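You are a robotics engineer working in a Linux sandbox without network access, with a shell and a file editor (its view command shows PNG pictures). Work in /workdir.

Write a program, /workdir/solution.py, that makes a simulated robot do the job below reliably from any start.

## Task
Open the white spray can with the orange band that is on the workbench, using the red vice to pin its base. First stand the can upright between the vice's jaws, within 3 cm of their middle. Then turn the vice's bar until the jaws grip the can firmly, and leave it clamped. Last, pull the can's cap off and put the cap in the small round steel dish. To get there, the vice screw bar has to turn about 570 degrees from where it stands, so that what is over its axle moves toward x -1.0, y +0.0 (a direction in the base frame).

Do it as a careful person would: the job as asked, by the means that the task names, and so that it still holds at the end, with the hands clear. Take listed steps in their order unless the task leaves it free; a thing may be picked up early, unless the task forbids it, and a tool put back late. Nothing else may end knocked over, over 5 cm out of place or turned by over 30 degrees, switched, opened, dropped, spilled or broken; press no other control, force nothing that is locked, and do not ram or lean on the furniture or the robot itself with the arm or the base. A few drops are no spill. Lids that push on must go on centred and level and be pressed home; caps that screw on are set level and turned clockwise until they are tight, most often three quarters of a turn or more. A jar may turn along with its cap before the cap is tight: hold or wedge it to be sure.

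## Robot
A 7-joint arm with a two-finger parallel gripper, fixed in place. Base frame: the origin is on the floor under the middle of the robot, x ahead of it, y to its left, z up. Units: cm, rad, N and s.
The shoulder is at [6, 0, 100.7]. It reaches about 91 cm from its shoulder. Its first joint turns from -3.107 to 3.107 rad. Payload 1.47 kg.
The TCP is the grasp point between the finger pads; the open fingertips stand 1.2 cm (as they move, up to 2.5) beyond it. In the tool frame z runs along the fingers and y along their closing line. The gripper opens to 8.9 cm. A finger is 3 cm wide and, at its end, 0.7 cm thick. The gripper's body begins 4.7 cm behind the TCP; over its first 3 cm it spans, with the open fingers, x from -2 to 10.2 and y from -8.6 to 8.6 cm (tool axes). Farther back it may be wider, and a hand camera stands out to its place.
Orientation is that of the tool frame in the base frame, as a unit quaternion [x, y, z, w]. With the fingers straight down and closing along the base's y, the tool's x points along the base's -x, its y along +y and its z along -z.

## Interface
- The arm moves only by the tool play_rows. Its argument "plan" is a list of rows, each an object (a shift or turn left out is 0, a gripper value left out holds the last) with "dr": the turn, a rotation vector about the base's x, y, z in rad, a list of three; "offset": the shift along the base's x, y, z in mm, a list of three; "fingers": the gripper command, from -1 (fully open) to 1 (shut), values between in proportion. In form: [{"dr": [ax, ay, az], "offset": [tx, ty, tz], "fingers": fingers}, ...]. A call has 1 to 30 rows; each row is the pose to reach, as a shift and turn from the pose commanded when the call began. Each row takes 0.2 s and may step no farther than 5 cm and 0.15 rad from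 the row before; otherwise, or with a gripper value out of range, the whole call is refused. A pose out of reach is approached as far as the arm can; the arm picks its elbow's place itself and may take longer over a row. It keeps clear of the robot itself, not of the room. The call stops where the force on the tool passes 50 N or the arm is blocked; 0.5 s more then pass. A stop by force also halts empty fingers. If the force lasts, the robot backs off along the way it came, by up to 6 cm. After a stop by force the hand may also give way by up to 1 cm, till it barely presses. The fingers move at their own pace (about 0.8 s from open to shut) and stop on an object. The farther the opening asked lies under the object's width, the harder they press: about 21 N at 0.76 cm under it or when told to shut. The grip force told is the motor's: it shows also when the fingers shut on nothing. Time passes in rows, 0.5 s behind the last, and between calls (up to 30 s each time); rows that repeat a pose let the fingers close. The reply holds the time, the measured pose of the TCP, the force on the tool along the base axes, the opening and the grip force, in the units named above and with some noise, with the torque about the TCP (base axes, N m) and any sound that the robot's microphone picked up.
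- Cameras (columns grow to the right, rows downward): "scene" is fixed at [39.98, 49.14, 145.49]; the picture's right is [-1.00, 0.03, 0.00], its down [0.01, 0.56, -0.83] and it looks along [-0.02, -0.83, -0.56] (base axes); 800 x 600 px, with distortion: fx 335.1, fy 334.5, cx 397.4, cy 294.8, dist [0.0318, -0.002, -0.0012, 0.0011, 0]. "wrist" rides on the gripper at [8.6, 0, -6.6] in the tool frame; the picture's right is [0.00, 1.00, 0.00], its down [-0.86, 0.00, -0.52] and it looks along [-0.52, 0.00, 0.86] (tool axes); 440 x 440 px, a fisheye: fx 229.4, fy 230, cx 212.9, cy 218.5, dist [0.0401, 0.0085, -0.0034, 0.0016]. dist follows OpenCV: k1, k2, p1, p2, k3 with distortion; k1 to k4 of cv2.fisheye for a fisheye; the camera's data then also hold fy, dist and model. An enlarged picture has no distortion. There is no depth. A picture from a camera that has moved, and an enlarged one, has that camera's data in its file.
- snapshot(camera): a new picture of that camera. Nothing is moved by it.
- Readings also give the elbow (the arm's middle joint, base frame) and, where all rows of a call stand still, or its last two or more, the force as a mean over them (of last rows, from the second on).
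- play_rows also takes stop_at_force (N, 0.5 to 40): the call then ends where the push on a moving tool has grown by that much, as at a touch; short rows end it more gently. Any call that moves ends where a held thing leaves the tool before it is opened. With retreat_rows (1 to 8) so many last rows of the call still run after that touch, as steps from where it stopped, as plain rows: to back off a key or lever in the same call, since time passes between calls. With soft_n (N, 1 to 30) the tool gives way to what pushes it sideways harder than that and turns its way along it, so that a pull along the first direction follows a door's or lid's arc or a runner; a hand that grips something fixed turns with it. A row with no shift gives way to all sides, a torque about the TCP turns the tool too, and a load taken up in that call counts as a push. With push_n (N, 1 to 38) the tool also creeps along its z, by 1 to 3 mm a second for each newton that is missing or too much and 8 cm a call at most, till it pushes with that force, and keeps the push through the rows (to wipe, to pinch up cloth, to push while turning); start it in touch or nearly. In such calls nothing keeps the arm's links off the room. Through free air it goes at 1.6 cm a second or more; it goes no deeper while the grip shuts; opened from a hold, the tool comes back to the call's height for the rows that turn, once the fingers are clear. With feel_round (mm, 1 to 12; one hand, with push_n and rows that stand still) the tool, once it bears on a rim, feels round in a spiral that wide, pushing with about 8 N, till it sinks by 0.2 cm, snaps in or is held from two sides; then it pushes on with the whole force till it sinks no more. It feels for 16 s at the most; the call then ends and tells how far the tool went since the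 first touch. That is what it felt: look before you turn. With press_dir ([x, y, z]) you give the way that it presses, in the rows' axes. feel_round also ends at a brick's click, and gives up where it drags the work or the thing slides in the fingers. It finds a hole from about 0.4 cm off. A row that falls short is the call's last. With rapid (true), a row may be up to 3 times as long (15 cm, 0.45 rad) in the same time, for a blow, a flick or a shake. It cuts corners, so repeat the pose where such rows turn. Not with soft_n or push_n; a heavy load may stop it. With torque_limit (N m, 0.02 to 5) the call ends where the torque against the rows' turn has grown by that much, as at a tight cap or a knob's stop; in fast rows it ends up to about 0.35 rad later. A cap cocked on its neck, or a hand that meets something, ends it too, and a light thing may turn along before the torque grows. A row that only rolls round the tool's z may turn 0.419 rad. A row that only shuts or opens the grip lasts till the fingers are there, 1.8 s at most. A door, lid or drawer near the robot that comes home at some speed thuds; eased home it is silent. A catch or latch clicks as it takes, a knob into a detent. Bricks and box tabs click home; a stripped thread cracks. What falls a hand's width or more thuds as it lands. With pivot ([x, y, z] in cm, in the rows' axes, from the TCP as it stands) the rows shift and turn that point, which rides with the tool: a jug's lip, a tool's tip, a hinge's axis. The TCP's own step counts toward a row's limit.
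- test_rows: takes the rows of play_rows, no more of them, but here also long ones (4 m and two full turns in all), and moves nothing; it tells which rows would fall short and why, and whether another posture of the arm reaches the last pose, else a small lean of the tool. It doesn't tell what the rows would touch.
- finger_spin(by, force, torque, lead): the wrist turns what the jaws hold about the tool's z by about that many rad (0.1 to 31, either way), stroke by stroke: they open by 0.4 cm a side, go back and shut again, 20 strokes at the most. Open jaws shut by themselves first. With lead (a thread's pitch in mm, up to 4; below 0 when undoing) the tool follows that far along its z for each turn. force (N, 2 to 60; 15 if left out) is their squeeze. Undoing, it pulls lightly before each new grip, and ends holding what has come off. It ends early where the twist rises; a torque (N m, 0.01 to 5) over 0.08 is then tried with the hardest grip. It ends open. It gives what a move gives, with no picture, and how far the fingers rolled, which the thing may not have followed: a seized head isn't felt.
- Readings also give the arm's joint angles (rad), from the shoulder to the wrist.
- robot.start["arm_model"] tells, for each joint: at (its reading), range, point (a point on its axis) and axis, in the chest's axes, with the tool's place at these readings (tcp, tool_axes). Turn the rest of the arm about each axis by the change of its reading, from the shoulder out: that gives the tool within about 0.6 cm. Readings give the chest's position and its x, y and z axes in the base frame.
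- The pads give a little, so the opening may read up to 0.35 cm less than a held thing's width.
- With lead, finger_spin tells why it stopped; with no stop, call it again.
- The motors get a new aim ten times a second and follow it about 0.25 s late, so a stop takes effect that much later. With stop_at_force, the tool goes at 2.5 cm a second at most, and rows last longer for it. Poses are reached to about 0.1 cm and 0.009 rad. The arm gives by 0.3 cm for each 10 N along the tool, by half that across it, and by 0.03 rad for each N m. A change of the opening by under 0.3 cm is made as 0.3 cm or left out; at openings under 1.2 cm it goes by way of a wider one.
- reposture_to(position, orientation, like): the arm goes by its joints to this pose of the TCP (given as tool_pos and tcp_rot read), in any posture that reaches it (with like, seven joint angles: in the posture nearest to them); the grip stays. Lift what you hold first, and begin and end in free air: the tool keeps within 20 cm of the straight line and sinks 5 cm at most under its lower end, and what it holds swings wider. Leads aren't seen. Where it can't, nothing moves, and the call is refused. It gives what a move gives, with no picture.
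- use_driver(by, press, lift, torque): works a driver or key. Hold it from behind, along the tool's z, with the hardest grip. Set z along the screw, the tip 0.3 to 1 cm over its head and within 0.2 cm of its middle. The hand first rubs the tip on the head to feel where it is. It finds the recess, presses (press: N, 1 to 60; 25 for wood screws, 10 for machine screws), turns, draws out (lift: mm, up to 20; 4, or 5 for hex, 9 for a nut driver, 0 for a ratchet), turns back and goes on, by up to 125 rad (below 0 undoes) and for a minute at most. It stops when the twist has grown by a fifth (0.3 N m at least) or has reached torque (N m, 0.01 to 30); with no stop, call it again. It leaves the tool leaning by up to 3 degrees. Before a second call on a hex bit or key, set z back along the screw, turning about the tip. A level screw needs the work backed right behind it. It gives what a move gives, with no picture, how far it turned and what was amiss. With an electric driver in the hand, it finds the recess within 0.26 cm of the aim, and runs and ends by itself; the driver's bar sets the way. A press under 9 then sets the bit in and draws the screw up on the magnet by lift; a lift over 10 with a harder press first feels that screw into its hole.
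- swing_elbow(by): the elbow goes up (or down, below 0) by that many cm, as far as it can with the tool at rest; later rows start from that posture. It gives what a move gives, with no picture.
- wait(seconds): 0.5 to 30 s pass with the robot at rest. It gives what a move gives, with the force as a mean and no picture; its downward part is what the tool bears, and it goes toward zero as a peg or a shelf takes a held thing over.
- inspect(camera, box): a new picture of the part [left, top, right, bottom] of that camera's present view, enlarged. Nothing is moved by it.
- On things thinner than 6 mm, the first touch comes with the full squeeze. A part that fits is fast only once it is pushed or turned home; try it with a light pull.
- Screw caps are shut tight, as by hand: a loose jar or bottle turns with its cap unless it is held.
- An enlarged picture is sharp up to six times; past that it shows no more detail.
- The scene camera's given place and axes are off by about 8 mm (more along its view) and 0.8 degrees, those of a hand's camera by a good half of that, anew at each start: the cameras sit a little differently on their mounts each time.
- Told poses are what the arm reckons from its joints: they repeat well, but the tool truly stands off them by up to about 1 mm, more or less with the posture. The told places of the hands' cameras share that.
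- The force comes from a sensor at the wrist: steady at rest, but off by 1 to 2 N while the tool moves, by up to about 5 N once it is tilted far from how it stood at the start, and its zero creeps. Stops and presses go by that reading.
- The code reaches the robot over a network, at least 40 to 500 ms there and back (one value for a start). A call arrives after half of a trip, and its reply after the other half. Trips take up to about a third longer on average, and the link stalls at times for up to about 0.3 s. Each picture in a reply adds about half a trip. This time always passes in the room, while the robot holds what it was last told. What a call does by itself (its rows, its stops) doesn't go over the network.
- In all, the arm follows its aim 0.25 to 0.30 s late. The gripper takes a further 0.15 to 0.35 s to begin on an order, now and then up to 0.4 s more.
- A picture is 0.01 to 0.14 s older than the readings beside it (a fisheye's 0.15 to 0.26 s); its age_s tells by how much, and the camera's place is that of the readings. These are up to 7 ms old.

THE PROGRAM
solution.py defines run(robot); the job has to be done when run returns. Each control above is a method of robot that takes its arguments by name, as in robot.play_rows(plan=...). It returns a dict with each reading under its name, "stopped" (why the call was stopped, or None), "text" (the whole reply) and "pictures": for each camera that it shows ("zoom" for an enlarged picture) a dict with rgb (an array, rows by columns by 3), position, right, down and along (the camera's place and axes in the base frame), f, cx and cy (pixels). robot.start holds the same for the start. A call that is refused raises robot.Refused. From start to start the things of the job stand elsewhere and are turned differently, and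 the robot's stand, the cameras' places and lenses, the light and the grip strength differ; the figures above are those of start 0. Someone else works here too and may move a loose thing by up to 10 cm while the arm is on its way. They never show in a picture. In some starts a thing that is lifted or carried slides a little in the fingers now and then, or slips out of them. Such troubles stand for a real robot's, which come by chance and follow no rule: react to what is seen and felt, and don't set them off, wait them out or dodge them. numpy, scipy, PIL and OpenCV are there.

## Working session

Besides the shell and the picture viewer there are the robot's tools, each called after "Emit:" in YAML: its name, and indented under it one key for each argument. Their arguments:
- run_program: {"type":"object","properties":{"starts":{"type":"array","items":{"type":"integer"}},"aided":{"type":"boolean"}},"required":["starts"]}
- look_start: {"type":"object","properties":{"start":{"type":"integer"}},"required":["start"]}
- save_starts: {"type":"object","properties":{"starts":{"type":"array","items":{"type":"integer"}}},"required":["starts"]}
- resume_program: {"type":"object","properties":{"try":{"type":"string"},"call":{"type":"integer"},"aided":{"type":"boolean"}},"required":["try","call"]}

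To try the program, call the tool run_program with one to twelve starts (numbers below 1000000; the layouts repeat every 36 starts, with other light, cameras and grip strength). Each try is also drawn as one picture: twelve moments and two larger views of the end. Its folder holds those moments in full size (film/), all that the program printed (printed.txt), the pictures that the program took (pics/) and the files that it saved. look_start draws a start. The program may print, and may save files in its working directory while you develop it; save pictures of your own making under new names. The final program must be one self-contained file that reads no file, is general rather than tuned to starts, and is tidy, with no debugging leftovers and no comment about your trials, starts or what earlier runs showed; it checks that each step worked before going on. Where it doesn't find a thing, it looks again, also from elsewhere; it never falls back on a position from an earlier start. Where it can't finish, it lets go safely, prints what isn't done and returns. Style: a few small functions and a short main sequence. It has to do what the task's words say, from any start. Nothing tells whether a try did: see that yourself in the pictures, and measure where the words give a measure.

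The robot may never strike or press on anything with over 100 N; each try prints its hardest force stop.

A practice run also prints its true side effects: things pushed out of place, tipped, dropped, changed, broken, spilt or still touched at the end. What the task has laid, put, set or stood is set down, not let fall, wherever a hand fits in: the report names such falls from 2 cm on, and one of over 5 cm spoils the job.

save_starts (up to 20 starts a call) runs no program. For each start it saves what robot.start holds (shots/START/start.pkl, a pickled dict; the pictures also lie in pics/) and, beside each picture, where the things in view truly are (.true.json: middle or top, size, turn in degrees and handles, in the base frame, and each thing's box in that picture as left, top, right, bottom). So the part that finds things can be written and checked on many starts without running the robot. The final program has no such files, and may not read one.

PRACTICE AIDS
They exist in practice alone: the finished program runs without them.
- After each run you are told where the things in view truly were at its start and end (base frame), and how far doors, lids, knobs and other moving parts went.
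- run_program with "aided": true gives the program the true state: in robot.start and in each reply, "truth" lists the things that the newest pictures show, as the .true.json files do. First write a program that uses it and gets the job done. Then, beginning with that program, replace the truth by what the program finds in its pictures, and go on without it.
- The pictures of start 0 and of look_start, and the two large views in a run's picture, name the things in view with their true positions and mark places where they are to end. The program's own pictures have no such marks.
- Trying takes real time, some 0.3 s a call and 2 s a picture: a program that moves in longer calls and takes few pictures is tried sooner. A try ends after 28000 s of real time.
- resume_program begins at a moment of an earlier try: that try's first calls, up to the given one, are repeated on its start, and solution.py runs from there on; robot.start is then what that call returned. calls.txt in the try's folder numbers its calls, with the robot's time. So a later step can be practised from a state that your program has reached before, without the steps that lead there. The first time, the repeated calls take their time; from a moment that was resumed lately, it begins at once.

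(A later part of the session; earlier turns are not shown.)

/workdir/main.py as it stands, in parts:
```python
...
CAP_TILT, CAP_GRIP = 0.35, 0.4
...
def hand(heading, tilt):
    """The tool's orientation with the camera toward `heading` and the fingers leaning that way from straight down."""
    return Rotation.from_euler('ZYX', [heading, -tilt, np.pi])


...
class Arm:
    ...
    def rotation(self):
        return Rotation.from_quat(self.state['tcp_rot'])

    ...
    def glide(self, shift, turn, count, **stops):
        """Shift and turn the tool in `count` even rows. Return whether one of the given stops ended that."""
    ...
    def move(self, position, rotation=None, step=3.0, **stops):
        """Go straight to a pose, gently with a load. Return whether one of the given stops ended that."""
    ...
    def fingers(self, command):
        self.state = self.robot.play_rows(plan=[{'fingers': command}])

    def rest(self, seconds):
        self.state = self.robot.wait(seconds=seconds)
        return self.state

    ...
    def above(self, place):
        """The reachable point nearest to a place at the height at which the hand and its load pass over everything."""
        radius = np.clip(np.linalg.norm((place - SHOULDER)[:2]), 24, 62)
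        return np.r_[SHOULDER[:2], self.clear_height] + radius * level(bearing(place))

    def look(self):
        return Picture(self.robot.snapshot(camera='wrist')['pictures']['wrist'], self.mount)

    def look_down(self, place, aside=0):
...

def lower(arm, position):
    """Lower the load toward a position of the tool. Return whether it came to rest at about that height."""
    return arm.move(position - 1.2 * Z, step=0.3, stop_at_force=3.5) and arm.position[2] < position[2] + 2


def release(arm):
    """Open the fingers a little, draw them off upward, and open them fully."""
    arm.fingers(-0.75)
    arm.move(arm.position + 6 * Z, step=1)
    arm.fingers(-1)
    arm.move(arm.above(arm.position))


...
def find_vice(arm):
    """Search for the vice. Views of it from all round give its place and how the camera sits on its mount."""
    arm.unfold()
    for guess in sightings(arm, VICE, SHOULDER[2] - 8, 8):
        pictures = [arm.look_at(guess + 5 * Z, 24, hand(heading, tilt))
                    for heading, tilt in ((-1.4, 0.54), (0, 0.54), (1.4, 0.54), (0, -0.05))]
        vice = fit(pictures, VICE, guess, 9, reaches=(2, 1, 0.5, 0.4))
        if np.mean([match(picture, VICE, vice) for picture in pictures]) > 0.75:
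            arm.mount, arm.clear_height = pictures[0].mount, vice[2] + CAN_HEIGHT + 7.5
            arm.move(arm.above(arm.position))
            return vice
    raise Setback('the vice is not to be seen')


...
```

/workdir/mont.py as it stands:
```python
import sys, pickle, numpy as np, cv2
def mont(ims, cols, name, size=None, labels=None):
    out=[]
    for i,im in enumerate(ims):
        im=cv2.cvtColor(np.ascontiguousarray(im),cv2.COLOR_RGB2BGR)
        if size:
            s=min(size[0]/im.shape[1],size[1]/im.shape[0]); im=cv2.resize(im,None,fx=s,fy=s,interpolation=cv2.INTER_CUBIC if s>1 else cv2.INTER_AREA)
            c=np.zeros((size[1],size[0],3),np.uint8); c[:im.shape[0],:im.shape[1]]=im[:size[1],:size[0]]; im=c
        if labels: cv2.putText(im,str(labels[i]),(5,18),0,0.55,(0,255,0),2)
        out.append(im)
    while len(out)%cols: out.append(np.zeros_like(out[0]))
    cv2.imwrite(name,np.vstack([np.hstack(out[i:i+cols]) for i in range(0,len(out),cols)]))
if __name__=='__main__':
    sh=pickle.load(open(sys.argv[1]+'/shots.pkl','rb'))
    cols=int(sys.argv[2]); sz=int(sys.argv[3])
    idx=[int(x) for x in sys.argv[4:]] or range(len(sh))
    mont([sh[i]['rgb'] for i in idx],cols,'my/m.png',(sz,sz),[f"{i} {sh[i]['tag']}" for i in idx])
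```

```bash
cd /workdir && head -8 runs/010_start84/log.txt | cut -c1-250; echo; grep -v ^MOVE runs/010_start73/log.txt | cut -c1-250; python3 mont.py runs/010_start73 6 320
```

```text
MOVE move<look_down<sightings<find_vice t 4.8 p [39.41, -20.5, 125.67] F [0.0, 0.2, -0.2] T [-0.02, 0.01, -0.02] w 8.87 0.1 J [-0.529, -0.428, -0.014, 1.726, -0.005, 1.491, 0.003] None
SPOT sightings<find_vice vice pics [0] around [ 44.39 -23.51  92.7 ] 35 8 -> [56.59 -5.94 93.69] [0.93]; [56.59 -5.94 93.69] [0.93]; [56.57 -5.96 93.7 ] [0.93] cpu 3.9
MOVE move<look_at<find_vice t 11.8 p [55.95, -2.02, 112.77] F [0.3, 0.0, -0.2] T [0.0, 0.06, -0.03] w 8.87 0.0 J [-0.565, 0.061, 0.81, 1.618, -0.585, 1.532, 1.682] None
MOVE move<look_at<find_vice t 15.3 p [52.69, -5.97, 112.69] F [-0.1, -0.1, -0.3] T [0.02, -0.03, 0.01] w 8.87 0.0 J [-0.262, -0.424, 0.089, 2.203, 0.162, 0.829, -0.248] None
MOVE move<look_at<find_vice t 18.8 p [55.87, -9.8, 112.81] F [0.0, -0.3, -0.4] T [0.03, -0.03, 0.02] w 8.87 0.0 J [-0.143, 0.199, -0.354, 1.414, 0.585, 1.709, -1.864] None
MOVE move<look_at<find_vice t 22.5 p [61.24, -5.96, 112.5] F [-0.3, 0.0, -0.6] T [-0.01, -0.05, 0.01] w 8.87 0.0 J [0.138, 0.414, -0.37, 1.052, 0.136, 1.749, -0.185] None
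MOVE move<find_vice t 24.4 p [61.18, -5.93, 117.93] F [0.1, -0.2, 0.0] T [0.03, 0.02, 0.0] w 8.87 0.1 J [-0.021, 0.672, -0.298, 0.433, 0.199, 2.1, -0.168] None
MOVE move<let_go t 27.9 p [61.04, -5.94, 118.15] F [-0.1, -0.1, -0.1] T [0.01, 0.0, 0.01] w 8.87 0.1 J [-0.021, 0.67, -0.298, 0.429, 0.199, 2.105, -0.168] None

SPOT sightings<find_vice vice pics [0] around [ 44.4  -23.54  92.7 ] 35 8 -> [47.1  -1.18 93.79] [0.92]; [47.1  -1.18 93.79] [0.92] cpu 4.1
SPOT sightings<find<stand_can can pics [5] around [ 44.43 -23.47 108.63] 35 3.1 -> [ 47.06 -33.22 105.61] [0.98]; [ 47.06 -33.22 105.6 ] [0.98] cpu 1.6
SPOT find<stand_can can pics [6, 7] around [ 47.06 -33.22 105.61] 3 3.1 -> [ 47.06 -33.06 105.67] [0.98 0.94]; [ 46.97 -33.12 105.44] [0.98 0.67] cpu 0.2
SPOT pick<pick<stand_can cap pics [8] around [ 47.06 -33.06 105.67] 1 0.5 -> [ 46.98 -32.94 105.5 ] [1.] cpu 0.0
WEIGHT 2.50
SPOT check_vice<stand_can can pics [9] around [ 47.04  -1.2  111.73] 2 0.5 -> [ 47.21  -1.13 111.61] [0.96] cpu 0.0
SPOT check_vice<stand_can moving jaw pics [9] around [47.04 -1.2  94.13] 2 0 -> [47.09 -1.18 94.13] [0.8] cpu 0.0
SPOT check_vice<clamp_can can pics [10] around [ 47.04  -1.2  111.73] 2 0.5 -> [ 47.27  -1.26 111.58] [0.96] cpu 0.0
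SPOT check_vice<clamp_can moving jaw pics [10] around [47.04 -1.2  94.13] 2 0 -> [47.24 -1.32 94.13] [0.8] cpu 0.0
SPOT check_vice<clamp_can can pics [11] around [ 47.04  -1.2  111.73] 2 0.5 -> [ 47.23  -1.65 111.63] [0.98] cpu 0.0
SPOT check_vice<clamp_can moving jaw pics [11] around [47.04 -1.2  94.13] 2 0 -> [47.12 -2.09 94.13] [0.8] cpu 0.0
SPOT sightings<find<move_cap dish pics [12] around [ 44.36 -23.73  90.23] 35 0 -> [ 46.71 -22.28  90.23] [0.88] cpu 0.4
SPOT find<move_cap dish pics [13, 14] around [ 46.71 -22.28  90.23] 3 0 -> [ 46.76 -22.08  90.23] [0.92 0.92] cpu 0.0
SPOT move_cap cap pics [15] around [ 47.04  -1.2  111.73] 2 0.5 -> [ 47.22  -1.67 111.64] [0.98] cpu 0.0
SPOT pick<pick<move_cap cap pics [16] around [ 47.22  -1.67 111.64] 1 0.5 -> [ 47.14  -1.66 111.95] [0.98] cpu 0.0
WEIGHT 0.40
SPOT carry_to_dish<move_cap dish pics [17] around [ 46.76 -22.08  90.23] 0.5 0 -> [ 46.68 -22.21  90.23] [0.54] cpu 0.0
SPOT move_cap cap pics [18, 19] around [ 46.68 -22.21  92.93] 0.5 0 -> [ 46.95 -22.46  92.93] [0.6  0.71] cpu 0.0
SPOT move_cap dish pics [18, 19] around [ 46.68 -22.21  90.23] 0.5 0 -> [ 46.86 -22.07  90.23] [0.88 0.92] cpu 0.0
```

View /workdir/my/m.png

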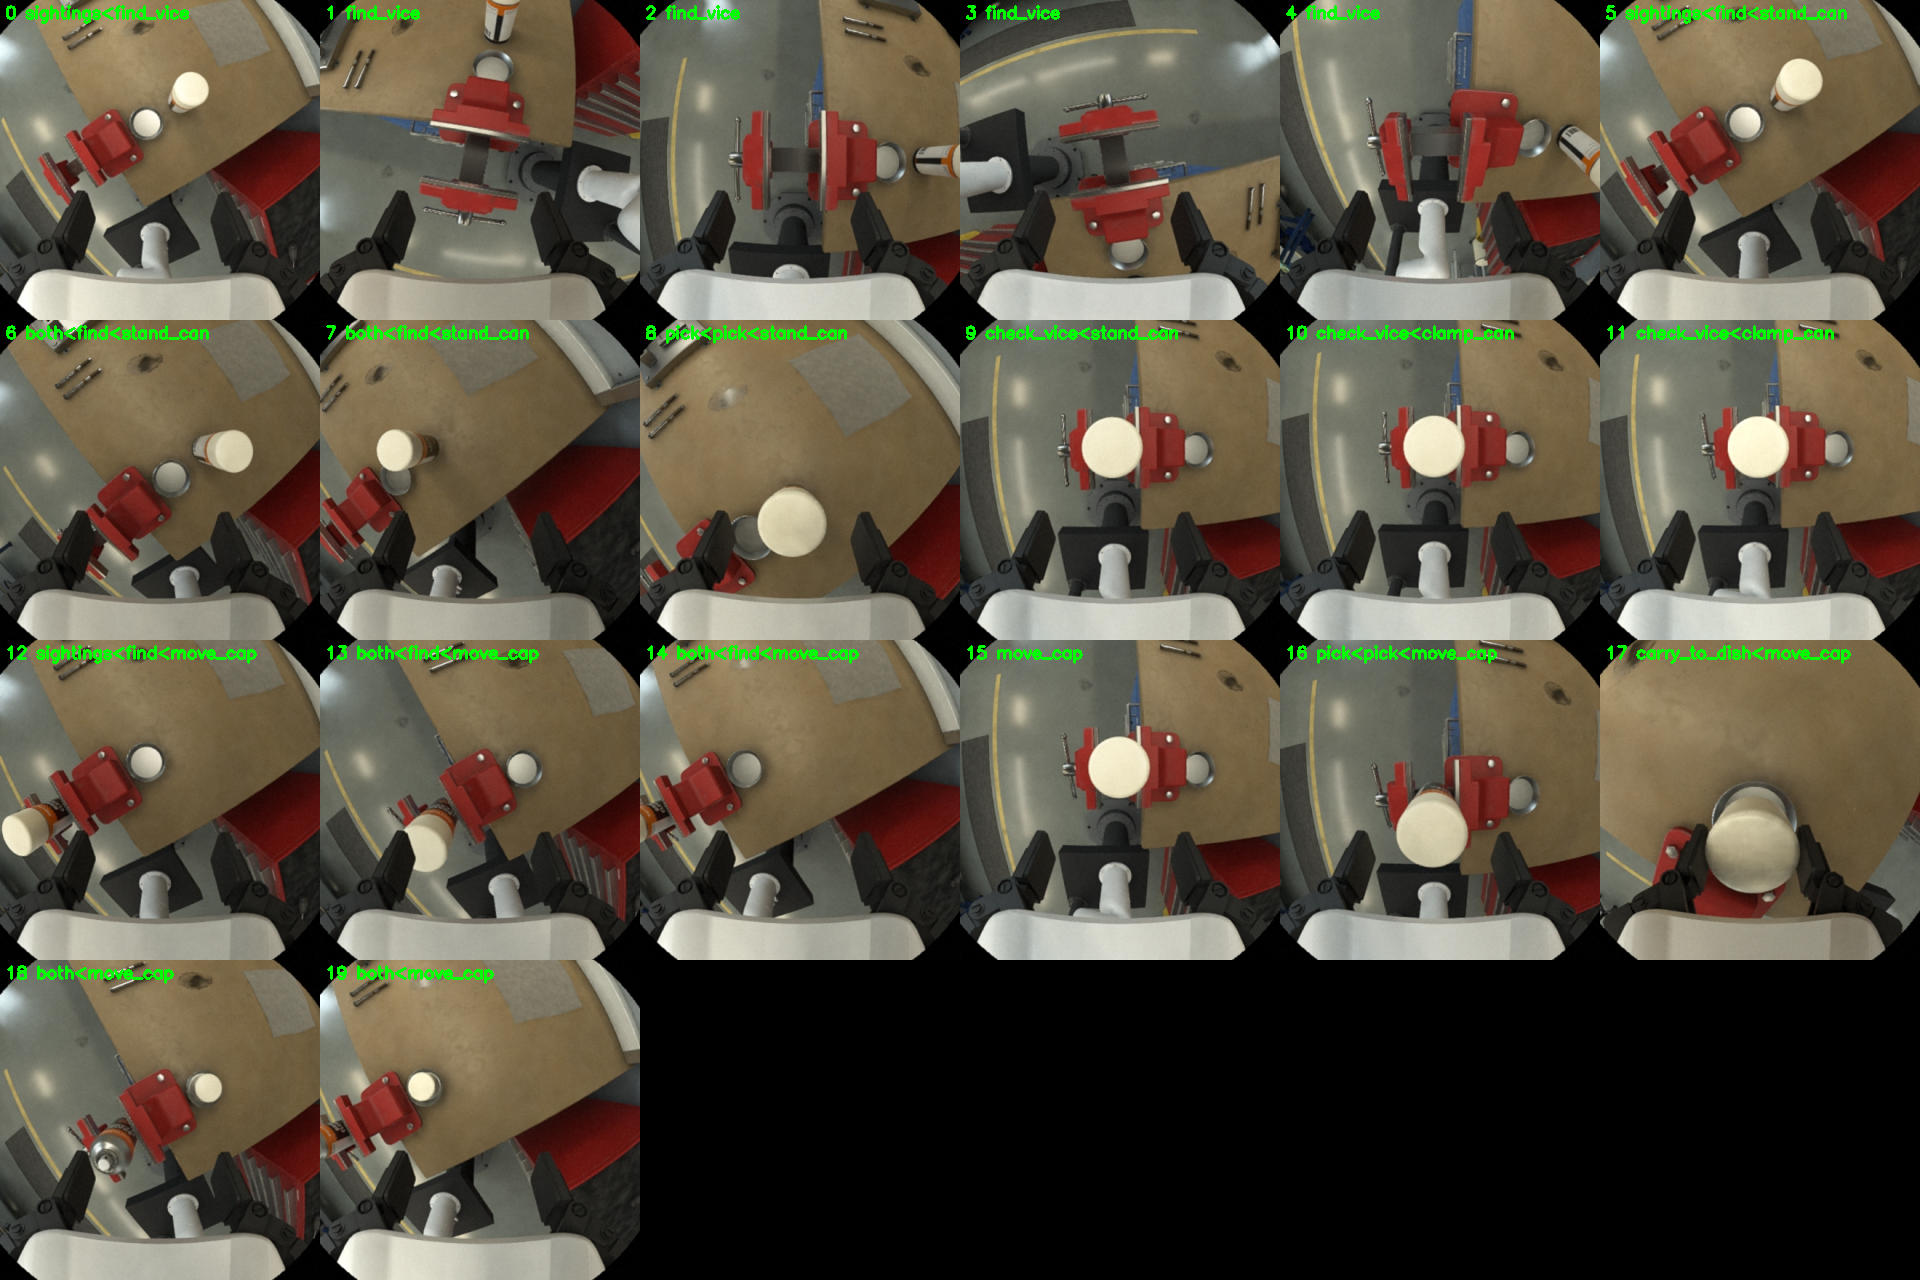

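```bash
cd /workdir && python3 - <<'EOF'
s=open('main.py').read()
def rep(a,b):
    global s
    assert s.count(a)==1,(s.count(a),a); s=s.replace(a,b)
rep("""    def look(self):
        return""","""    def look(self):
        self.rest(0.5)  # a picture is older than its readings, so the arm has to have settled
        return""")
rep("((-1.4, 0.54), (0, 0.54), (1.4, 0.54), (0, -0.05))","((-1.4, 0.54), (0, -0.05), (1.4, 0.54), (0, 0.54))")
rep("""    arm.fingers(-0.75)
    arm.move(arm.position + 6 * Z, step=1)
    arm.fingers(-1)
    arm.move(arm.above(arm.position))
""","""    arm.fingers(-0.75 if arm.holding else -1)
    arm.glide(6 * Z, np.zeros(3), 6)
    arm.fingers(-1)
    arm.move(arm.above(arm.position), hand(arm.rotation.as_euler('ZYX')[0], CAP_TILT))
""")
rep("""        lower(arm, position)
        release(arm)
    else:
        arm.fingers(-1)
        arm.move(arm.above(arm.position))
""","""        lower(arm, position)
    release(arm)
""")
open('main.py','w').write(s)
EOF
cat main.py devwrap.py > solution.py && python3 -c "import solution"
```

```text
(no output)
```

Emit:
run_program:
  starts: [108,109,110,111,112,113,114,115,116,117,118,120]

```text
start 108: the program ran to its end; ended at 245 s after 145 calls; force stops 0; side effects: none; picture: runs/011_start108/film.png
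truly, at the start (base frame, cm): brake cleaner can middle [51.4, -34.4, 96.1], turned -91.0 degrees; vice jaw middle [52.0, -2.8, 95.0], slid to 7.2 (shut 0.0, open 8.0); vice screw bar middle [52.0, 4.7, 92.6], turned to 4320.0 degrees (shut 0.0, open 200.0); sample dish middle [35.4, -23.4, 89.1], turned -68.0 degrees; lid middle [51.4, -34.4, 103.3], turned -91.0 degrees
truly, at the end (base frame, cm): brake cleaner can middle [52.2, -6.7, 102.3], turned -45.0 degrees; vice jaw middle [52.0, -3.7, 95.0], slid to 6.26 (shut 0.0, open 8.0); vice screw bar middle [52.0, 3.8, 92.6], turned to 3753.7 degrees (shut 0.0, open 200.0); sample dish middle [35.4, -23.4, 89.1], turned -68.0 degrees; lid middle [35.5, -23.5, 90.7], turned -75.0 degrees
truly, parts that move: vice jaw slides from 0 (shut) to 80 (open) mm: 72 at the start, 62.6 to 72 on the way, 62.6 at the end; vice screw bar turns from 0 (shut) to 200 (open) degrees: 4320 at the start, 3753.6 to 4320 on the way, 3753.7 at the end; keys drawer slides from 0 (shut) to 408 (open) mm: 0 at the start, 0 to 0 on the way, 0 at the end; springs drawer slides from 0 (shut) to 408 (open) mm: 0 at the start, 0 to 0 on the way, 0 at the end
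Done: the can is clamped in the vice and its cap is in the dish.

start 109: the program ran to its end; ended at 1013 s after 557 calls; force stops 0; side effects: lab dish was pushed out of place; lab dish is still touched; picture: runs/011_start109/film.png
truly, at the start (base frame, cm): brake cleaner can middle [47.0, -33.0, 96.1], turned 0.0 degrees; vice jaw middle [47.0, 2.2, 95.0], slid to 7.2 (shut 0.0, open 8.0); vice screw bar middle [47.0, 9.7, 92.6], turned to 4320.0 degrees (shut 0.0, open 200.0); sample dish middle [46.6, -22.1, 89.1], turned -173.0 degrees; lid middle [47.0, -33.0, 103.3], turned 0.0 degrees
truly, at the end (base frame, cm): brake cleaner can middle [47.2, -1.7, 102.3], turned 45.0 degrees; vice jaw middle [47.0, 1.3, 95.0], slid to 6.26 (shut 0.0, open 8.0); vice screw bar middle [47.0, 8.8, 92.6], turned to 3754.1 degrees (shut 0.0, open 200.0); sample dish middle [61.6, -5.7, 117.3], turned -108.0 degrees; lid middle [61.9, -5.8, 118.9], turned 50.0 degrees; long ejector pin middle [80.2, -20.0, 88.7], turned -5.0 degrees; long ejector pin middle [84.8, -20.0, 88.7], turned -4.0 degrees
truly, parts that move: vice jaw slides from 0 (shut) to 80 (open) mm: 72 at the start, 62.6 to 72 on the way, 62.6 at the end; vice screw bar turns from 0 (shut) to 200 (open) degrees: 4320 at the start, 3754.1 to 4320 on the way, 3754.1 at the end; keys drawer slides from 0 (shut) to 408 (open) mm: 0 at the start, 0 to 0 on the way, 0 at the end; springs drawer slides from 0 (shut) to 408 (open) mm: 0 at the start, 0 to 0 on the way, 0 at the end; inserts drawer slides from 0 (shut) to 408 (open) mm: 0 at the start, 0 to 0 on the way, 0 at the end
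move_cap: the cap is not in the dish
move_cap: the cap is not in the dish
move_cap: the cap is not in the dish
move_cap: the fingers met something on the way down
move_cap: the cap is not in the dish
move_cap: the cap does not come to rest in the dish
move_cap: the cap is not in the dish
move_cap: the dish is not to be seen
Not done: Pull the cap off and put it in the dish.

start 110: the program ran to its end; ended at 280 s after 169 calls; force stops 0; side effects: none; picture: runs/011_start110/film.png
truly, at the start (base frame, cm): brake cleaner can middle [57.0, -38.0, 96.1], turned 0.0 degrees; vice jaw middle [57.0, -2.8, 95.0], slid to 7.2 (shut 0.0, open 8.0); vice screw bar middle [57.0, 4.7, 92.6], turned to 4320.0 degrees (shut 0.0, open 200.0); sample dish middle [40.8, -54.2, 89.1], turned -127.0 degrees; lid middle [57.0, -38.0, 103.3], turned 0.0 degrees
truly, at the end (base frame, cm): brake cleaner can middle [57.0, -6.7, 102.3], turned 45.0 degrees; vice jaw middle [57.0, -3.7, 95.0], slid to 6.26 (shut 0.0, open 8.0); vice screw bar middle [57.0, 3.8, 92.6], turned to 3754.0 degrees (shut 0.0, open 200.0); sample dish middle [40.8, -54.2, 89.1], turned -127.0 degrees; lid middle [40.7, -54.2, 90.7], turned -1.0 degrees; third left small parts cabinet drawer middle [-0.5, -81.0, 140.2], slid to 0.0 (shut 0.0, open 12.5)
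truly, parts that move: vice jaw slides from 0 (shut) to 80 (open) mm: 72 at the start, 62.6 to 72 on the way, 62.6 at the end; vice screw bar turns from 0 (shut) to 200 (open) degrees: 4320 at the start, 3754 to 4320 on the way, 3754 at the end; keys drawer slides from 0 (shut) to 408 (open) mm: 0 at the start, 0 to 0 on the way, 0 at the end; springs drawer slides from 0 (shut) to 408 (open) mm: 0 at the start, 0 to 0 on the way, 0 at the end; bottom left small parts cabinet drawer slides from 0 (shut) to 125 (open) mm: 0 at the start, 0 to 0 on the way, 0 at the end; third left small parts cabinet drawer slides from 0 (shut) to 125 (open) mm: 0 at the start, 0 to 0 on the way, 0 at the end
stand_can: stopped in row 15: the held thing left the tool; the commanded pose is now the measured one
Done: the can is clamped in the vice and its cap is in the dish.

start 111: the program ran to its end; ended at 242 s after 130 calls; force stops 0; side effects: none; picture: runs/011_start111/film.png
truly, at the start (base frame, cm): brake cleaner can middle [47.0, -43.0, 96.1], turned 0.0 degrees; vice jaw middle [47.0, -7.8, 95.0], slid to 7.2 (shut 0.0, open 8.0); vice screw bar middle [47.0, -0.3, 92.6], turned to 4320.0 degrees (shut 0.0, open 200.0); sample dish middle [33.5, -32.6, 89.1], turned 0.0 degrees; lid middle [47.0, -43.0, 103.3], turned 0.0 degrees
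truly, at the end (base frame, cm): brake cleaner can middle [47.2, -11.7, 102.3], turned 45.0 degrees; vice jaw middle [47.0, -8.7, 95.0], slid to 6.26 (shut 0.0, open 8.0); vice screw bar middle [47.0, -1.2, 92.6], turned to 3753.7 degrees (shut 0.0, open 200.0); sample dish middle [33.5, -32.6, 89.1], turned 0.0 degrees; lid middle [33.6, -32.7, 90.7], turned 7.0 degrees
truly, parts that move: vice jaw slides from 0 (shut) to 80 (open) mm: 72 at the start, 62.6 to 72 on the way, 62.6 at the end; vice screw bar turns from 0 (shut) to 200 (open) degrees: 4320 at the start, 3753.7 to 4320 on the way, 3753.7 at the end; keys drawer slides from 0 (shut) to 408 (open) mm: 0 at the start, 0 to 0 on the way, 0 at the end; springs drawer slides from 0 (shut) to 408 (open) mm: 0 at the start, 0 to 0 on the way, 0 at the end
Done: the can is clamped in the vice and its cap is in the dish.

start 112: the program ran to its end; ended at 282 s after 145 calls; force stops 0; side effects: none; picture: runs/011_start112/film.png
truly, at the start (base frame, cm): brake cleaner can middle [47.0, -33.0, 96.1], turned 0.0 degrees; vice jaw middle [47.0, 2.2, 95.0], slid to 7.2 (shut 0.0, open 8.0); vice screw bar middle [47.0, 9.7, 92.6], turned to 4320.0 degrees (shut 0.0, open 200.0); sample dish middle [29.4, -16.3, 89.1], turned 127.0 degrees; lid middle [47.0, -33.0, 103.3], turned 0.0 degrees
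truly, at the end (base frame, cm): brake cleaner can middle [47.0, -1.7, 102.3], turned 45.0 degrees; vice jaw middle [47.0, 1.3, 95.0], slid to 6.26 (shut 0.0, open 8.0); vice screw bar middle [47.0, 8.8, 92.6], turned to 3753.7 degrees (shut 0.0, open 200.0); sample dish middle [29.4, -16.3, 89.1], turned 127.0 degrees; lid middle [29.5, -16.4, 90.7], turned 12.0 degrees
truly, parts that move: vice jaw slides from 0 (shut) to 80 (open) mm: 72 at the start, 62.6 to 72 on the way, 62.6 at the end; vice screw bar turns from 0 (shut) to 200 (open) degrees: 4320 at the start, 3753.7 to 4320 on the way, 3753.7 at the end; keys drawer slides from 0 (shut) to 408 (open) mm: 0 at the start, 0 to 0 on the way, 0 at the end; springs drawer slides from 0 (shut) to 408 (open) mm: 0 at the start, 0 to 0 on the way, 0 at the end
Done: the can is clamped in the vice and its cap is in the dish.

start 113: the program ran to its end; ended at 245 s after 145 calls; force stops 0; side effects: none; picture: runs/011_start113/film.png
truly, at the start (base frame, cm): brake cleaner can middle [47.0, -33.0, 96.1], turned 0.0 degrees; vice jaw middle [47.0, 2.2, 95.0], slid to 7.2 (shut 0.0, open 8.0); vice screw bar middle [47.0, 9.7, 92.6], turned to 4320.0 degrees (shut 0.0, open 200.0); sample dish middle [32.2, -49.1, 89.1], turned -72.0 degrees; lid middle [47.0, -33.0, 103.3], turned 0.0 degrees
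truly, at the end (base frame, cm): brake cleaner can middle [47.1, -1.7, 102.3], turned 45.0 degrees; vice jaw middle [47.0, 1.3, 95.0], slid to 6.26 (shut 0.0, open 8.0); vice screw bar middle [47.0, 8.8, 92.6], turned to 3754.4 degrees (shut 0.0, open 200.0); sample dish middle [32.3, -49.1, 89.1], turned -72.0 degrees; lid middle [32.3, -49.3, 90.7], turned -14.0 degrees; bottom left small parts cabinet drawer middle [-10.4, -76.0, 132.9], slid to 0.0 (shut 0.0, open 12.5); third left small parts cabinet drawer middle [-10.4, -76.0, 140.2], slid to 0.0 (shut 0.0, open 12.5)
truly, parts that move: vice jaw slides from 0 (shut) to 80 (open) mm: 72 at the start, 62.6 to 72 on the way, 62.6 at the end; vice screw bar turns from 0 (shut) to 200 (open) degrees: 4320 at the start, 3754.4 to 4320 on the way, 3754.4 at the end; keys drawer slides from 0 (shut) to 408 (open) mm: 0 at the start, 0 to 0 on the way, 0 at the end; springs drawer slides from 0 (shut) to 408 (open) mm: 0 at the start, 0 to 0 on the way, 0 at the end; bottom left small parts cabinet drawer slides from 0 (shut) to 125 (open) mm: 0 at the start, 0 to 0 on the way, 0 at the end; third left small parts cabinet drawer slides from 0 (shut) to 125 (open) mm: 0 at the start, 0 to 0 on the way, 0 at the end
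Done: the can is clamped in the vice and its cap is in the dish.

start 114: the program ran to its end; ended at 334 s after 183 calls; force stops 0; side effects: none; picture: runs/011_start114/film.png
truly, at the start (base frame, cm): brake cleaner can middle [47.0, -33.0, 96.1], turned 0.0 degrees; vice jaw middle [47.0, 2.2, 95.0], slid to 7.2 (shut 0.0, open 8.0); vice screw bar middle [47.0, 9.7, 92.6], turned to 4320.0 degrees (shut 0.0, open 200.0); sample dish middle [33.9, -43.5, 89.1], turned -169.0 degrees; lid middle [47.0, -33.0, 103.3], turned 0.0 degrees
truly, at the end (base frame, cm): brake cleaner can middle [47.1, -1.7, 102.3], turned 45.0 degrees; vice jaw middle [47.0, 1.3, 95.0], slid to 6.26 (shut 0.0, open 8.0); vice screw bar middle [47.0, 8.8, 92.6], turned to 3753.6 degrees (shut 0.0, open 200.0); sample dish middle [33.9, -43.5, 89.1], turned -169.0 degrees; lid middle [34.0, -43.6, 90.7], turned 26.0 degrees
truly, parts that move: vice jaw slides from 0 (shut) to 80 (open) mm: 72 at the start, 62.6 to 72 on the way, 62.6 at the end; vice screw bar turns from 0 (shut) to 200 (open) degrees: 4320 at the start, 3753.6 to 4320 on the way, 3753.6 at the end; keys drawer slides from 0 (shut) to 408 (open) mm: 0 at the start, 0 to 0 on the way, 0 at the end; springs drawer slides from 0 (shut) to 408 (open) mm: 0 at the start, 0 to 0 on the way, 0 at the end
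move_cap: stopped in row 26: the held thing left the tool; the commanded pose is now the measured one
Done: the can is clamped in the vice and its cap is in the dish.

start 115: the program ran to its end; ended at 259 s after 145 calls; force stops 0; side effects: none; picture: runs/011_start115/film.png
truly, at the start (base frame, cm): brake cleaner can middle [50.4, -29.1, 96.1], turned 92.0 degrees; vice jaw middle [52.0, -2.8, 95.0], slid to 7.2 (shut 0.0, open 8.0); vice screw bar middle [52.0, 4.7, 92.6], turned to 4320.0 degrees (shut 0.0, open 200.0); sample dish middle [37.1, -18.1, 89.1], turned -53.0 degrees
truly, at the end (base frame, cm): brake cleaner can middle [52.2, -6.7, 102.3], turned 117.0 degrees; vice jaw middle [52.0, -3.7, 95.0], slid to 6.26 (shut 0.0, open 8.0); vice screw bar middle [52.0, 3.8, 92.6], turned to 3753.6 degrees (shut 0.0, open 200.0); sample dish middle [37.2, -18.1, 89.1], turned -53.0 degrees; lid middle [37.2, -18.2, 90.7], turned 95.0 degrees
truly, parts that move: vice jaw slides from 0 (shut) to 80 (open) mm: 72 at the start, 62.6 to 72 on the way, 62.6 at the end; vice screw bar turns from 0 (shut) to 200 (open) degrees: 4320 at the start, 3753.6 to 4320 on the way, 3753.6 at the end; keys drawer slides from 0 (shut) to 408 (open) mm: 0 at the start, 0 to 0 on the way, 0 at the end; springs drawer slides from 0 (shut) to 408 (open) mm: 0 at the start, 0 to 0 on the way, 0 at the end
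Done: the can is clamped in the vice and its cap is in the dish.

start 116: the program ran to its end; ended at 788 s after 519 calls; force stops 0; side effects: lubricant can tipped; lab dish was pushed out of place; lubricant can/cap was dropped, not set down; lubricant can was dropped, not set down; picture: runs/011_start116/film.png
truly, at the start (base frame, cm): brake cleaner can middle [52.0, -38.0, 96.1], turned 0.0 degrees; vice jaw middle [52.0, -2.8, 95.0], slid to 7.2 (shut 0.0, open 8.0); vice screw bar middle [52.0, 4.7, 92.6], turned to 4320.0 degrees (shut 0.0, open 200.0); sample dish middle [42.2, -50.3, 89.1], turned -170.0 degrees; lid middle [52.0, -38.0, 103.3], turned 0.0 degrees
truly, at the end (base frame, cm): brake cleaner can middle [51.6, -45.3, 91.3], turned 7.0 degrees; vice jaw middle [52.0, -2.8, 95.0], slid to 7.2 (shut 0.0, open 8.0); vice screw bar middle [52.0, 4.7, 92.6], turned to 4320.0 degrees (shut 0.0, open 200.0); sample dish middle [32.2, -49.7, 89.1], turned 150.0 degrees; long ejector pin middle [85.2, -25.0, 88.7], turned -5.0 degrees
truly, parts that move: vice jaw slides from 0 (shut) to 80 (open) mm: 72 at the start, 72 to 72 on the way, 72 at the end; vice screw bar turns from 0 (shut) to 200 (open) degrees: 4320 at the start, 4320 to 4320 on the way, 4320 at the end; keys drawer slides from 0 (shut) to 408 (open) mm: 0 at the start, 0 to 0 on the way, 0 at the end; springs drawer slides from 0 (shut) to 408 (open) mm: 0 at the start, 0 to 0 on the way, 0 at the end
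stand_can: stopped in row 17: the held thing left the tool; the commanded pose is now the measured one
stand_can: the can is not to be seen
stand_can: the can is not to be seen
stand_can: the can is not to be seen
stand_can: the can is not to be seen
stand_can: the can is not to be seen
stand_can: the can is not to be seen
stand_can: the can is not to be seen
Not done: Stand the can between the jaws. Turn the bar until the jaws grip the can. Pull the cap off and put it in the dish.

start 117: the program ran to its end; ended at 244 s after 128 calls; force stops 0; side effects: none; picture: runs/011_start117/film.png
truly, at the start (base frame, cm): brake cleaner can middle [47.0, -43.0, 96.1], turned 0.0 degrees; vice jaw middle [47.0, -7.8, 95.0], slid to 7.2 (shut 0.0, open 8.0); vice screw bar middle [47.0, -0.3, 92.6], turned to 4320.0 degrees (shut 0.0, open 200.0); sample dish middle [35.8, -36.2, 89.1], turned -168.0 degrees; lid middle [47.0, -43.0, 103.3], turned 0.0 degrees
truly, at the end (base frame, cm): brake cleaner can middle [47.2, -11.7, 102.3], turned 45.0 degrees; vice jaw middle [47.0, -8.7, 95.0], slid to 6.26 (shut 0.0, open 8.0); vice screw bar middle [47.0, -1.2, 92.6], turned to 3754.3 degrees (shut 0.0, open 200.0); sample dish middle [35.8, -36.2, 89.1], turned -167.0 degrees; lid middle [36.0, -36.3, 90.7], turned 10.0 degrees
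truly, parts that move: vice jaw slides from 0 (shut) to 80 (open) mm: 72 at the start, 62.6 to 72 on the way, 62.6 at the end; vice screw bar turns from 0 (shut) to 200 (open) degrees: 4320 at the start, 3754.3 to 4320 on the way, 3754.3 at the end; keys drawer slides from 0 (shut) to 408 (open) mm: 0 at the start, 0 to 0 on the way, 0 at the end; springs drawer slides from 0 (shut) to 408 (open) mm: 0 at the start, 0 to 0 on the way, 0 at the end
Done: the can is clamped in the vice and its cap is in the dish.

start 118: the program ran to its end; ended at 312 s after 151 calls; force stops 0; side effects: none; picture: runs/011_start118/film.png
truly, at the start (base frame, cm): brake cleaner can middle [57.0, -43.0, 96.1], turned 0.0 degrees; vice jaw middle [57.0, -7.8, 95.0], slid to 7.2 (shut 0.0, open 8.0); vice screw bar middle [57.0, -0.3, 92.6], turned to 4320.0 degrees (shut 0.0, open 200.0); sample dish middle [40.5, -48.2, 89.1], turned -114.0 degrees
truly, at the end (base frame, cm): brake cleaner can middle [57.1, -11.7, 102.3], turned 45.0 degrees; vice jaw middle [57.0, -8.7, 95.0], slid to 6.26 (shut 0.0, open 8.0); vice screw bar middle [57.0, -1.2, 92.6], turned to 3754.0 degrees (shut 0.0, open 200.0); sample dish middle [40.5, -48.2, 89.1], turned -114.0 degrees; lid middle [40.6, -48.3, 90.7], turned 3.0 degrees
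truly, parts that move: vice jaw slides from 0 (shut) to 80 (open) mm: 72 at the start, 62.6 to 72 on the way, 62.6 at the end; vice screw bar turns from 0 (shut) to 200 (open) degrees: 4320 at the start, 3754 to 4320 on the way, 3754 at the end; keys drawer slides from 0 (shut) to 408 (open) mm: 0 at the start, 0 to 0 on the way, 0 at the end; springs drawer slides from 0 (shut) to 408 (open) mm: 0 at the start, 0 to 0 on the way, 0 at the end
Done: the can is clamped in the vice and its cap is in the dish.

start 120: the program ran to its end; ended at 903 s after 529 calls; force stops 0; side effects: lubricant can tipped; picture: runs/011_start120/film.png
truly, at the start (base frame, cm): brake cleaner can middle [57.0, -38.0, 96.1], turned 0.0 degrees; vice jaw middle [57.0, -2.8, 95.0], slid to 7.2 (shut 0.0, open 8.0); vice screw bar middle [57.0, 4.7, 92.6], turned to 4320.0 degrees (shut 0.0, open 200.0); sample dish middle [44.4, -36.0, 89.1], turned 110.0 degrees; lid middle [57.0, -38.0, 103.3], turned 0.0 degrees
truly, at the end (base frame, cm): brake cleaner can middle [70.2, -41.9, 91.3], turned 80.0 degrees; vice jaw middle [57.0, -2.8, 95.0], slid to 7.2 (shut 0.0, open 8.0); vice screw bar middle [57.0, 4.7, 92.6], turned to 4320.0 degrees (shut 0.0, open 200.0); sample dish middle [44.4, -36.0, 89.1], turned 110.0 degrees
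truly, parts that move: vice jaw slides from 0 (shut) to 80 (open) mm: 72 at the start, 72 to 72 on the way, 72 at the end; vice screw bar turns from 0 (shut) to 200 (open) degrees: 4320 at the start, 4320 to 4320 on the way, 4320 at the end; keys drawer slides from 0 (shut) to 408 (open) mm: 0 at the start, 0 to 0 on the way, 0 at the end; springs drawer slides from 0 (shut) to 408 (open) mm: 0 at the start, 0 to 0 on the way, 0 at the end
stand_can: stopped in row 4: the held thing left the tool; the commanded pose is now the measured one
stand_can: the can is not to be seen
stand_can: the can is not to be seen
stand_can: the can is not to be seen
stand_can: the can is not to be seen
stand_can: the can is not to be seen
stand_can: the can is not to be seen
stand_can: the can is not to be seen
Not done: Stand the can between the jaws. Turn the bar until the jaws grip the can. Pull the cap off and put it in the dish.
```

```bash
cd /workdir && for s in 110 114 116 120; do echo == $s; grep -B2 -A6 "left the tool" runs/011_start$s/log.txt | sed 's/ T \[[^]]*\]//; s/ J \[[^]]*\]//; s/; the commanded.*one//' | cut -c1-230; done; echo; grep "SPOT move_cap\|SPOT pick.*move_cap\|WEIGHT" runs/011_start109/log.txt | cut -c1-170 | head -24
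```

```text
== 110
MOVE move<pick<pick<stand_can t 42.1 p [56.94, -38.06, 108.83] F [-0.2, 0.2, -0.3] w 8.87 0.1 None
MOVE move<pick<pick<stand_can t 46.7 p [56.91, -38.0, 102.71] F [0.4, -0.1, -0.2] w 8.87 0.0 None
MOVE move<pick<pick<stand_can t 52.1 p [56.89, -38.01, 108.74] F [0.3, -0.1, -0.8] w 5.53 0.0 stopped in row 15: the held thing left the tool
MOVE release<let_go t 57.2 p [56.83, -38.04, 114.8] F [-0.1, 0.2, -0.3] w 8.87 0.0 None
MOVE move<release<let_go t 59.0 p [55.71, -37.08, 119.36] F [-0.1, 0.1, -0.3] w 8.87 0.1 None
MOVE move<look_down<sightings<find t 61.1 p [39.4, -20.55, 119.38] F [-0.2, 0.0, 0.3] w 8.87 0.1 None
SPOT sightings<find<stand_can can pics [9] around [ 44.41 -23.65 108.79] 35 3.1 -> [ 57.56 -37.17 105.93] [0.71] cpu 1.6
MOVE move<look_down<look_from_both_sides<find t 65.8 p [59.81, -24.09, 119.36] F [-0.1, 0.1, 0.1] w 8.87 0.1 None
MOVE move<look_down<look_from_both_sides<find t 69.1 p [45.91, -43.43, 119.44] F [0.4, 0.3, -0.2] w 8.87 0.0 None
== 114
MOVE move<pick<pick<move_cap t 239.3 p [47.07, -1.61, 119.32] F [0.5, 0.5, 0.1] w 6.6 27.6 None
WEIGHT 0.30
MOVE move<carry_to_dish<move_cap t 246.9 p [35.91, -37.43, 119.31] F [0.2, 0.1, 0.4] w 3.35 1.9 stopped in row 26: the held thing left the tool ##heard: thud
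MOVE release<let_go t 252.5 p [35.89, -37.38, 125.35] F [0.2, 0.4, 0.5] w 8.89 0.1 None
MOVE move<release<let_go t 254.7 p [35.9, -37.42, 119.31] F [-0.1, 0.5, 0.9] w 8.89 0.0 None
MOVE move<look_down<sightings<find t 256.7 p [39.37, -20.38, 119.32] F [0.2, 0.5, 0.6] w 8.89 0.1 None
SPOT sightings<find<move_cap dish pics [17] around [ 44.42 -23.46  90.32] 35 0 -> [ 33.96 -43.38  90.32] [0.98] cpu 0.4
MOVE move<look_down<look_from_both_sides<find t 260.2 p [40.96, -32.01, 119.34] F [0.1, 0.3, 0.9] w 8.89 0.1 None
MOVE move<look_down<look_from_both_sides<find t 264.3 p [20.68, -44.99, 119.35] F [0.0, 0.4, 0.4] w 8.89 0.1 None
== 116
MOVE move<pick<pick<stand_can t 59.0 p [52.11, -37.8, 119.26] F [0.1, -0.2, -2.2] w 6.11 26.5 None
WEIGHT 2.20
MOVE move<stand_can t 64.5 p [52.08, -14.35, 119.2] F [0.1, -0.3, 0.1] w 0.0 2.1 stopped in row 17: the held thing left the tool ##heard: thud, thud
MOVE release<let_go t 69.8 p [52.01, -14.39, 125.18] F [0.0, -0.1, -0.4] w 8.87 0.0 None
MOVE move<release<let_go t 71.6 p [52.07, -14.31, 119.25] F [0.1, -0.1, 0.1] w 8.87 0.3 None
MOVE move<look_down<sightings<find t 73.2 p [39.35, -20.48, 119.2] F [0.1, 0.5, -0.1] w 8.87 0.1 None
SPOT sightings<find<stand_can can pics [9] around [ 44.44 -23.53 108.6 ] 35 3.1 -> [ 27.12 -12.49 109.08] [0.58]; [ 27.15 -12.51 109.11] [0.56] cpu 1.5
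MOVE move<look_down<look_from_both_sides<find t 78.1 p [29.98, 0.82, 119.18] F [0.2, -0.3, -0.6] w 8.87 0.0 None
MOVE move<look_down<look_from_both_sides<find t 81.7 p [16.79, -21.5, 119.21] F [0.1, -0.4, -0.2] w 8.87 0.0 None
== 120
MOVE move<pick<pick<stand_can t 56.8 p [56.93, -37.92, 102.69] F [-0.4, -0.1, 0.7] w 8.88 0.0 None
MOVE move<pick<pick<stand_can t 62.9 p [56.98, -37.97, 108.75] F [-0.2, 0.2, -1.7] w 6.61 27.5 None
MOVE move<pick<pick<stand_can t 64.7 p [56.35, -37.47, 113.92] F [-0.2, 0.3, 0.3] w 0.0 11.9 stopped in row 4: the held thing left the tool
MOVE release<let_go t 70.4 p [56.34, -37.51, 119.91] F [-0.3, 0.5, 0.2] w 8.88 0.2 None
MOVE move<release<let_go t 72.7 p [55.79, -36.96, 119.39] F [0.0, 0.0, 0.4] w 8.88 0.1 None
MOVE move<look_down<sightings<find t 75.1 p [39.31, -20.52, 119.25] F [-0.2, 0.1, 0.0] w 8.88 0.0 None
SPOT sightings<find<stand_can can pics [9] around [ 44.27 -23.58 108.74] 35 3.1 -> [ 24.19 -11.03 104.57] [0.6] cpu 1.4
MOVE move<look_down<look_from_both_sides<find t 80.8 p [29.85, 2.81, 119.31] F [-0.2, 0.4, 0.5] w 8.88 0.1 None
MOVE move<look_down<look_from_both_sides<find t 85.4 p [14.54, -22.4, 119.34] F [-0.4, 0.1, 0.4] w 8.88 0.0 None

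WEIGHT 1.60
SPOT move_cap cap pics [15] around [ 46.95  -1.12 111.76] 2 0.5 -> [ 47.13  -1.57 111.81] [0.98] cpu 0.0
SPOT pick<pick<move_cap cap pics [16] around [ 47.13  -1.57 111.81] 1 0.5 -> [ 47.08  -1.59 111.96] [0.98] cpu 0.0
WEIGHT 0.00
SPOT move_cap cap pics [18, 19] around [ 46.6  -22.04  92.96] 0.5 0 ->  cpu 0.0
SPOT move_cap cap pics [23] around [ 46.95  -1.12 111.76] 2 0.5 ->  cpu 0.1
SPOT pick<pick<move_cap cap pics [27] around [ 47.06 -21.47  94.85] 1 0.5 -> [ 47.09 -22.35  94.12] [0.83] cpu 0.0
WEIGHT 0.20
SPOT move_cap cap pics [29, 30] around [ 46.69 -22.07  92.96] 0.5 0 ->  cpu 0.0
SPOT move_cap cap pics [34] around [ 46.95  -1.12 111.76] 2 0.5 ->  cpu 0.1
SPOT pick<pick<move_cap cap pics [50] around [ 46.81 -21.17  94.5 ] 1 0.5 -> [ 47.08 -22.46  94.75] [0.71] cpu 0.0
WEIGHT 0.30
SPOT move_cap cap pics [52, 53] around [ 46.72 -22.04  92.96] 0.5 0 ->  cpu 0.0
SPOT move_cap cap pics [57] around [ 46.95  -1.12 111.76] 2 0.5 ->  cpu 0.2
SPOT pick<pick<move_cap cap pics [66] around [ 46.48 -21.25  93.47] 1 0.5 -> [ 46.09 -20.63  92.26] [0.79] cpu 0.0
SPOT move_cap cap pics [70] around [ 46.95  -1.12 111.76] 2 0.5 ->  cpu 0.3
SPOT pick<pick<move_cap cap pics [79] around [ 46.49 -21.24  93.51] 1 0.5 -> [ 46.91 -22.11  94.64] [0.67] cpu 0.1
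WEIGHT 0.30
SPOT move_cap cap pics [81, 82] around [ 46.55 -21.7   92.96] 0.5 0 ->  cpu 0.0
SPOT move_cap cap pics [86] around [ 46.95  -1.12 111.76] 2 0.5 ->  cpu 0.1
SPOT pick<pick<move_cap cap pics [95] around [ 46.24 -20.9   93.53] 1 0.5 -> [ 46.68 -21.74  94.64] [0.69] cpu 0.0
WEIGHT 0.30
SPOT move_cap cap pics [100] around [ 46.95  -1.12 111.76] 2 0.5 ->  cpu 0.1
SPOT pick<pick<move_cap cap pics [106] around [ 46.19 -20.75  93.49] 1 0.5 -> [ 45.94 -20.15  92.33] [0.79] cpu 0.0
```

```bash
cd /workdir && python3 - <<'EOF'
from data import *
ims=[];lab=[]
for s,idx in ((116,[8,9,10,11]),(120,[8,9,10,11]),(114,[20,21,22,23]),(109,[18,19])):
    sh=pickle.load(open(f'runs/011_start{s}/shots.pkl','rb'))
    for i in idx: ims.append(sh[i]['rgb'][:350]); lab.append(f"{s} {i} {sh[i]['tag']}")
mont(ims,4,'my/m.png',None,lab)
EOF
```

```text
(no output)
```

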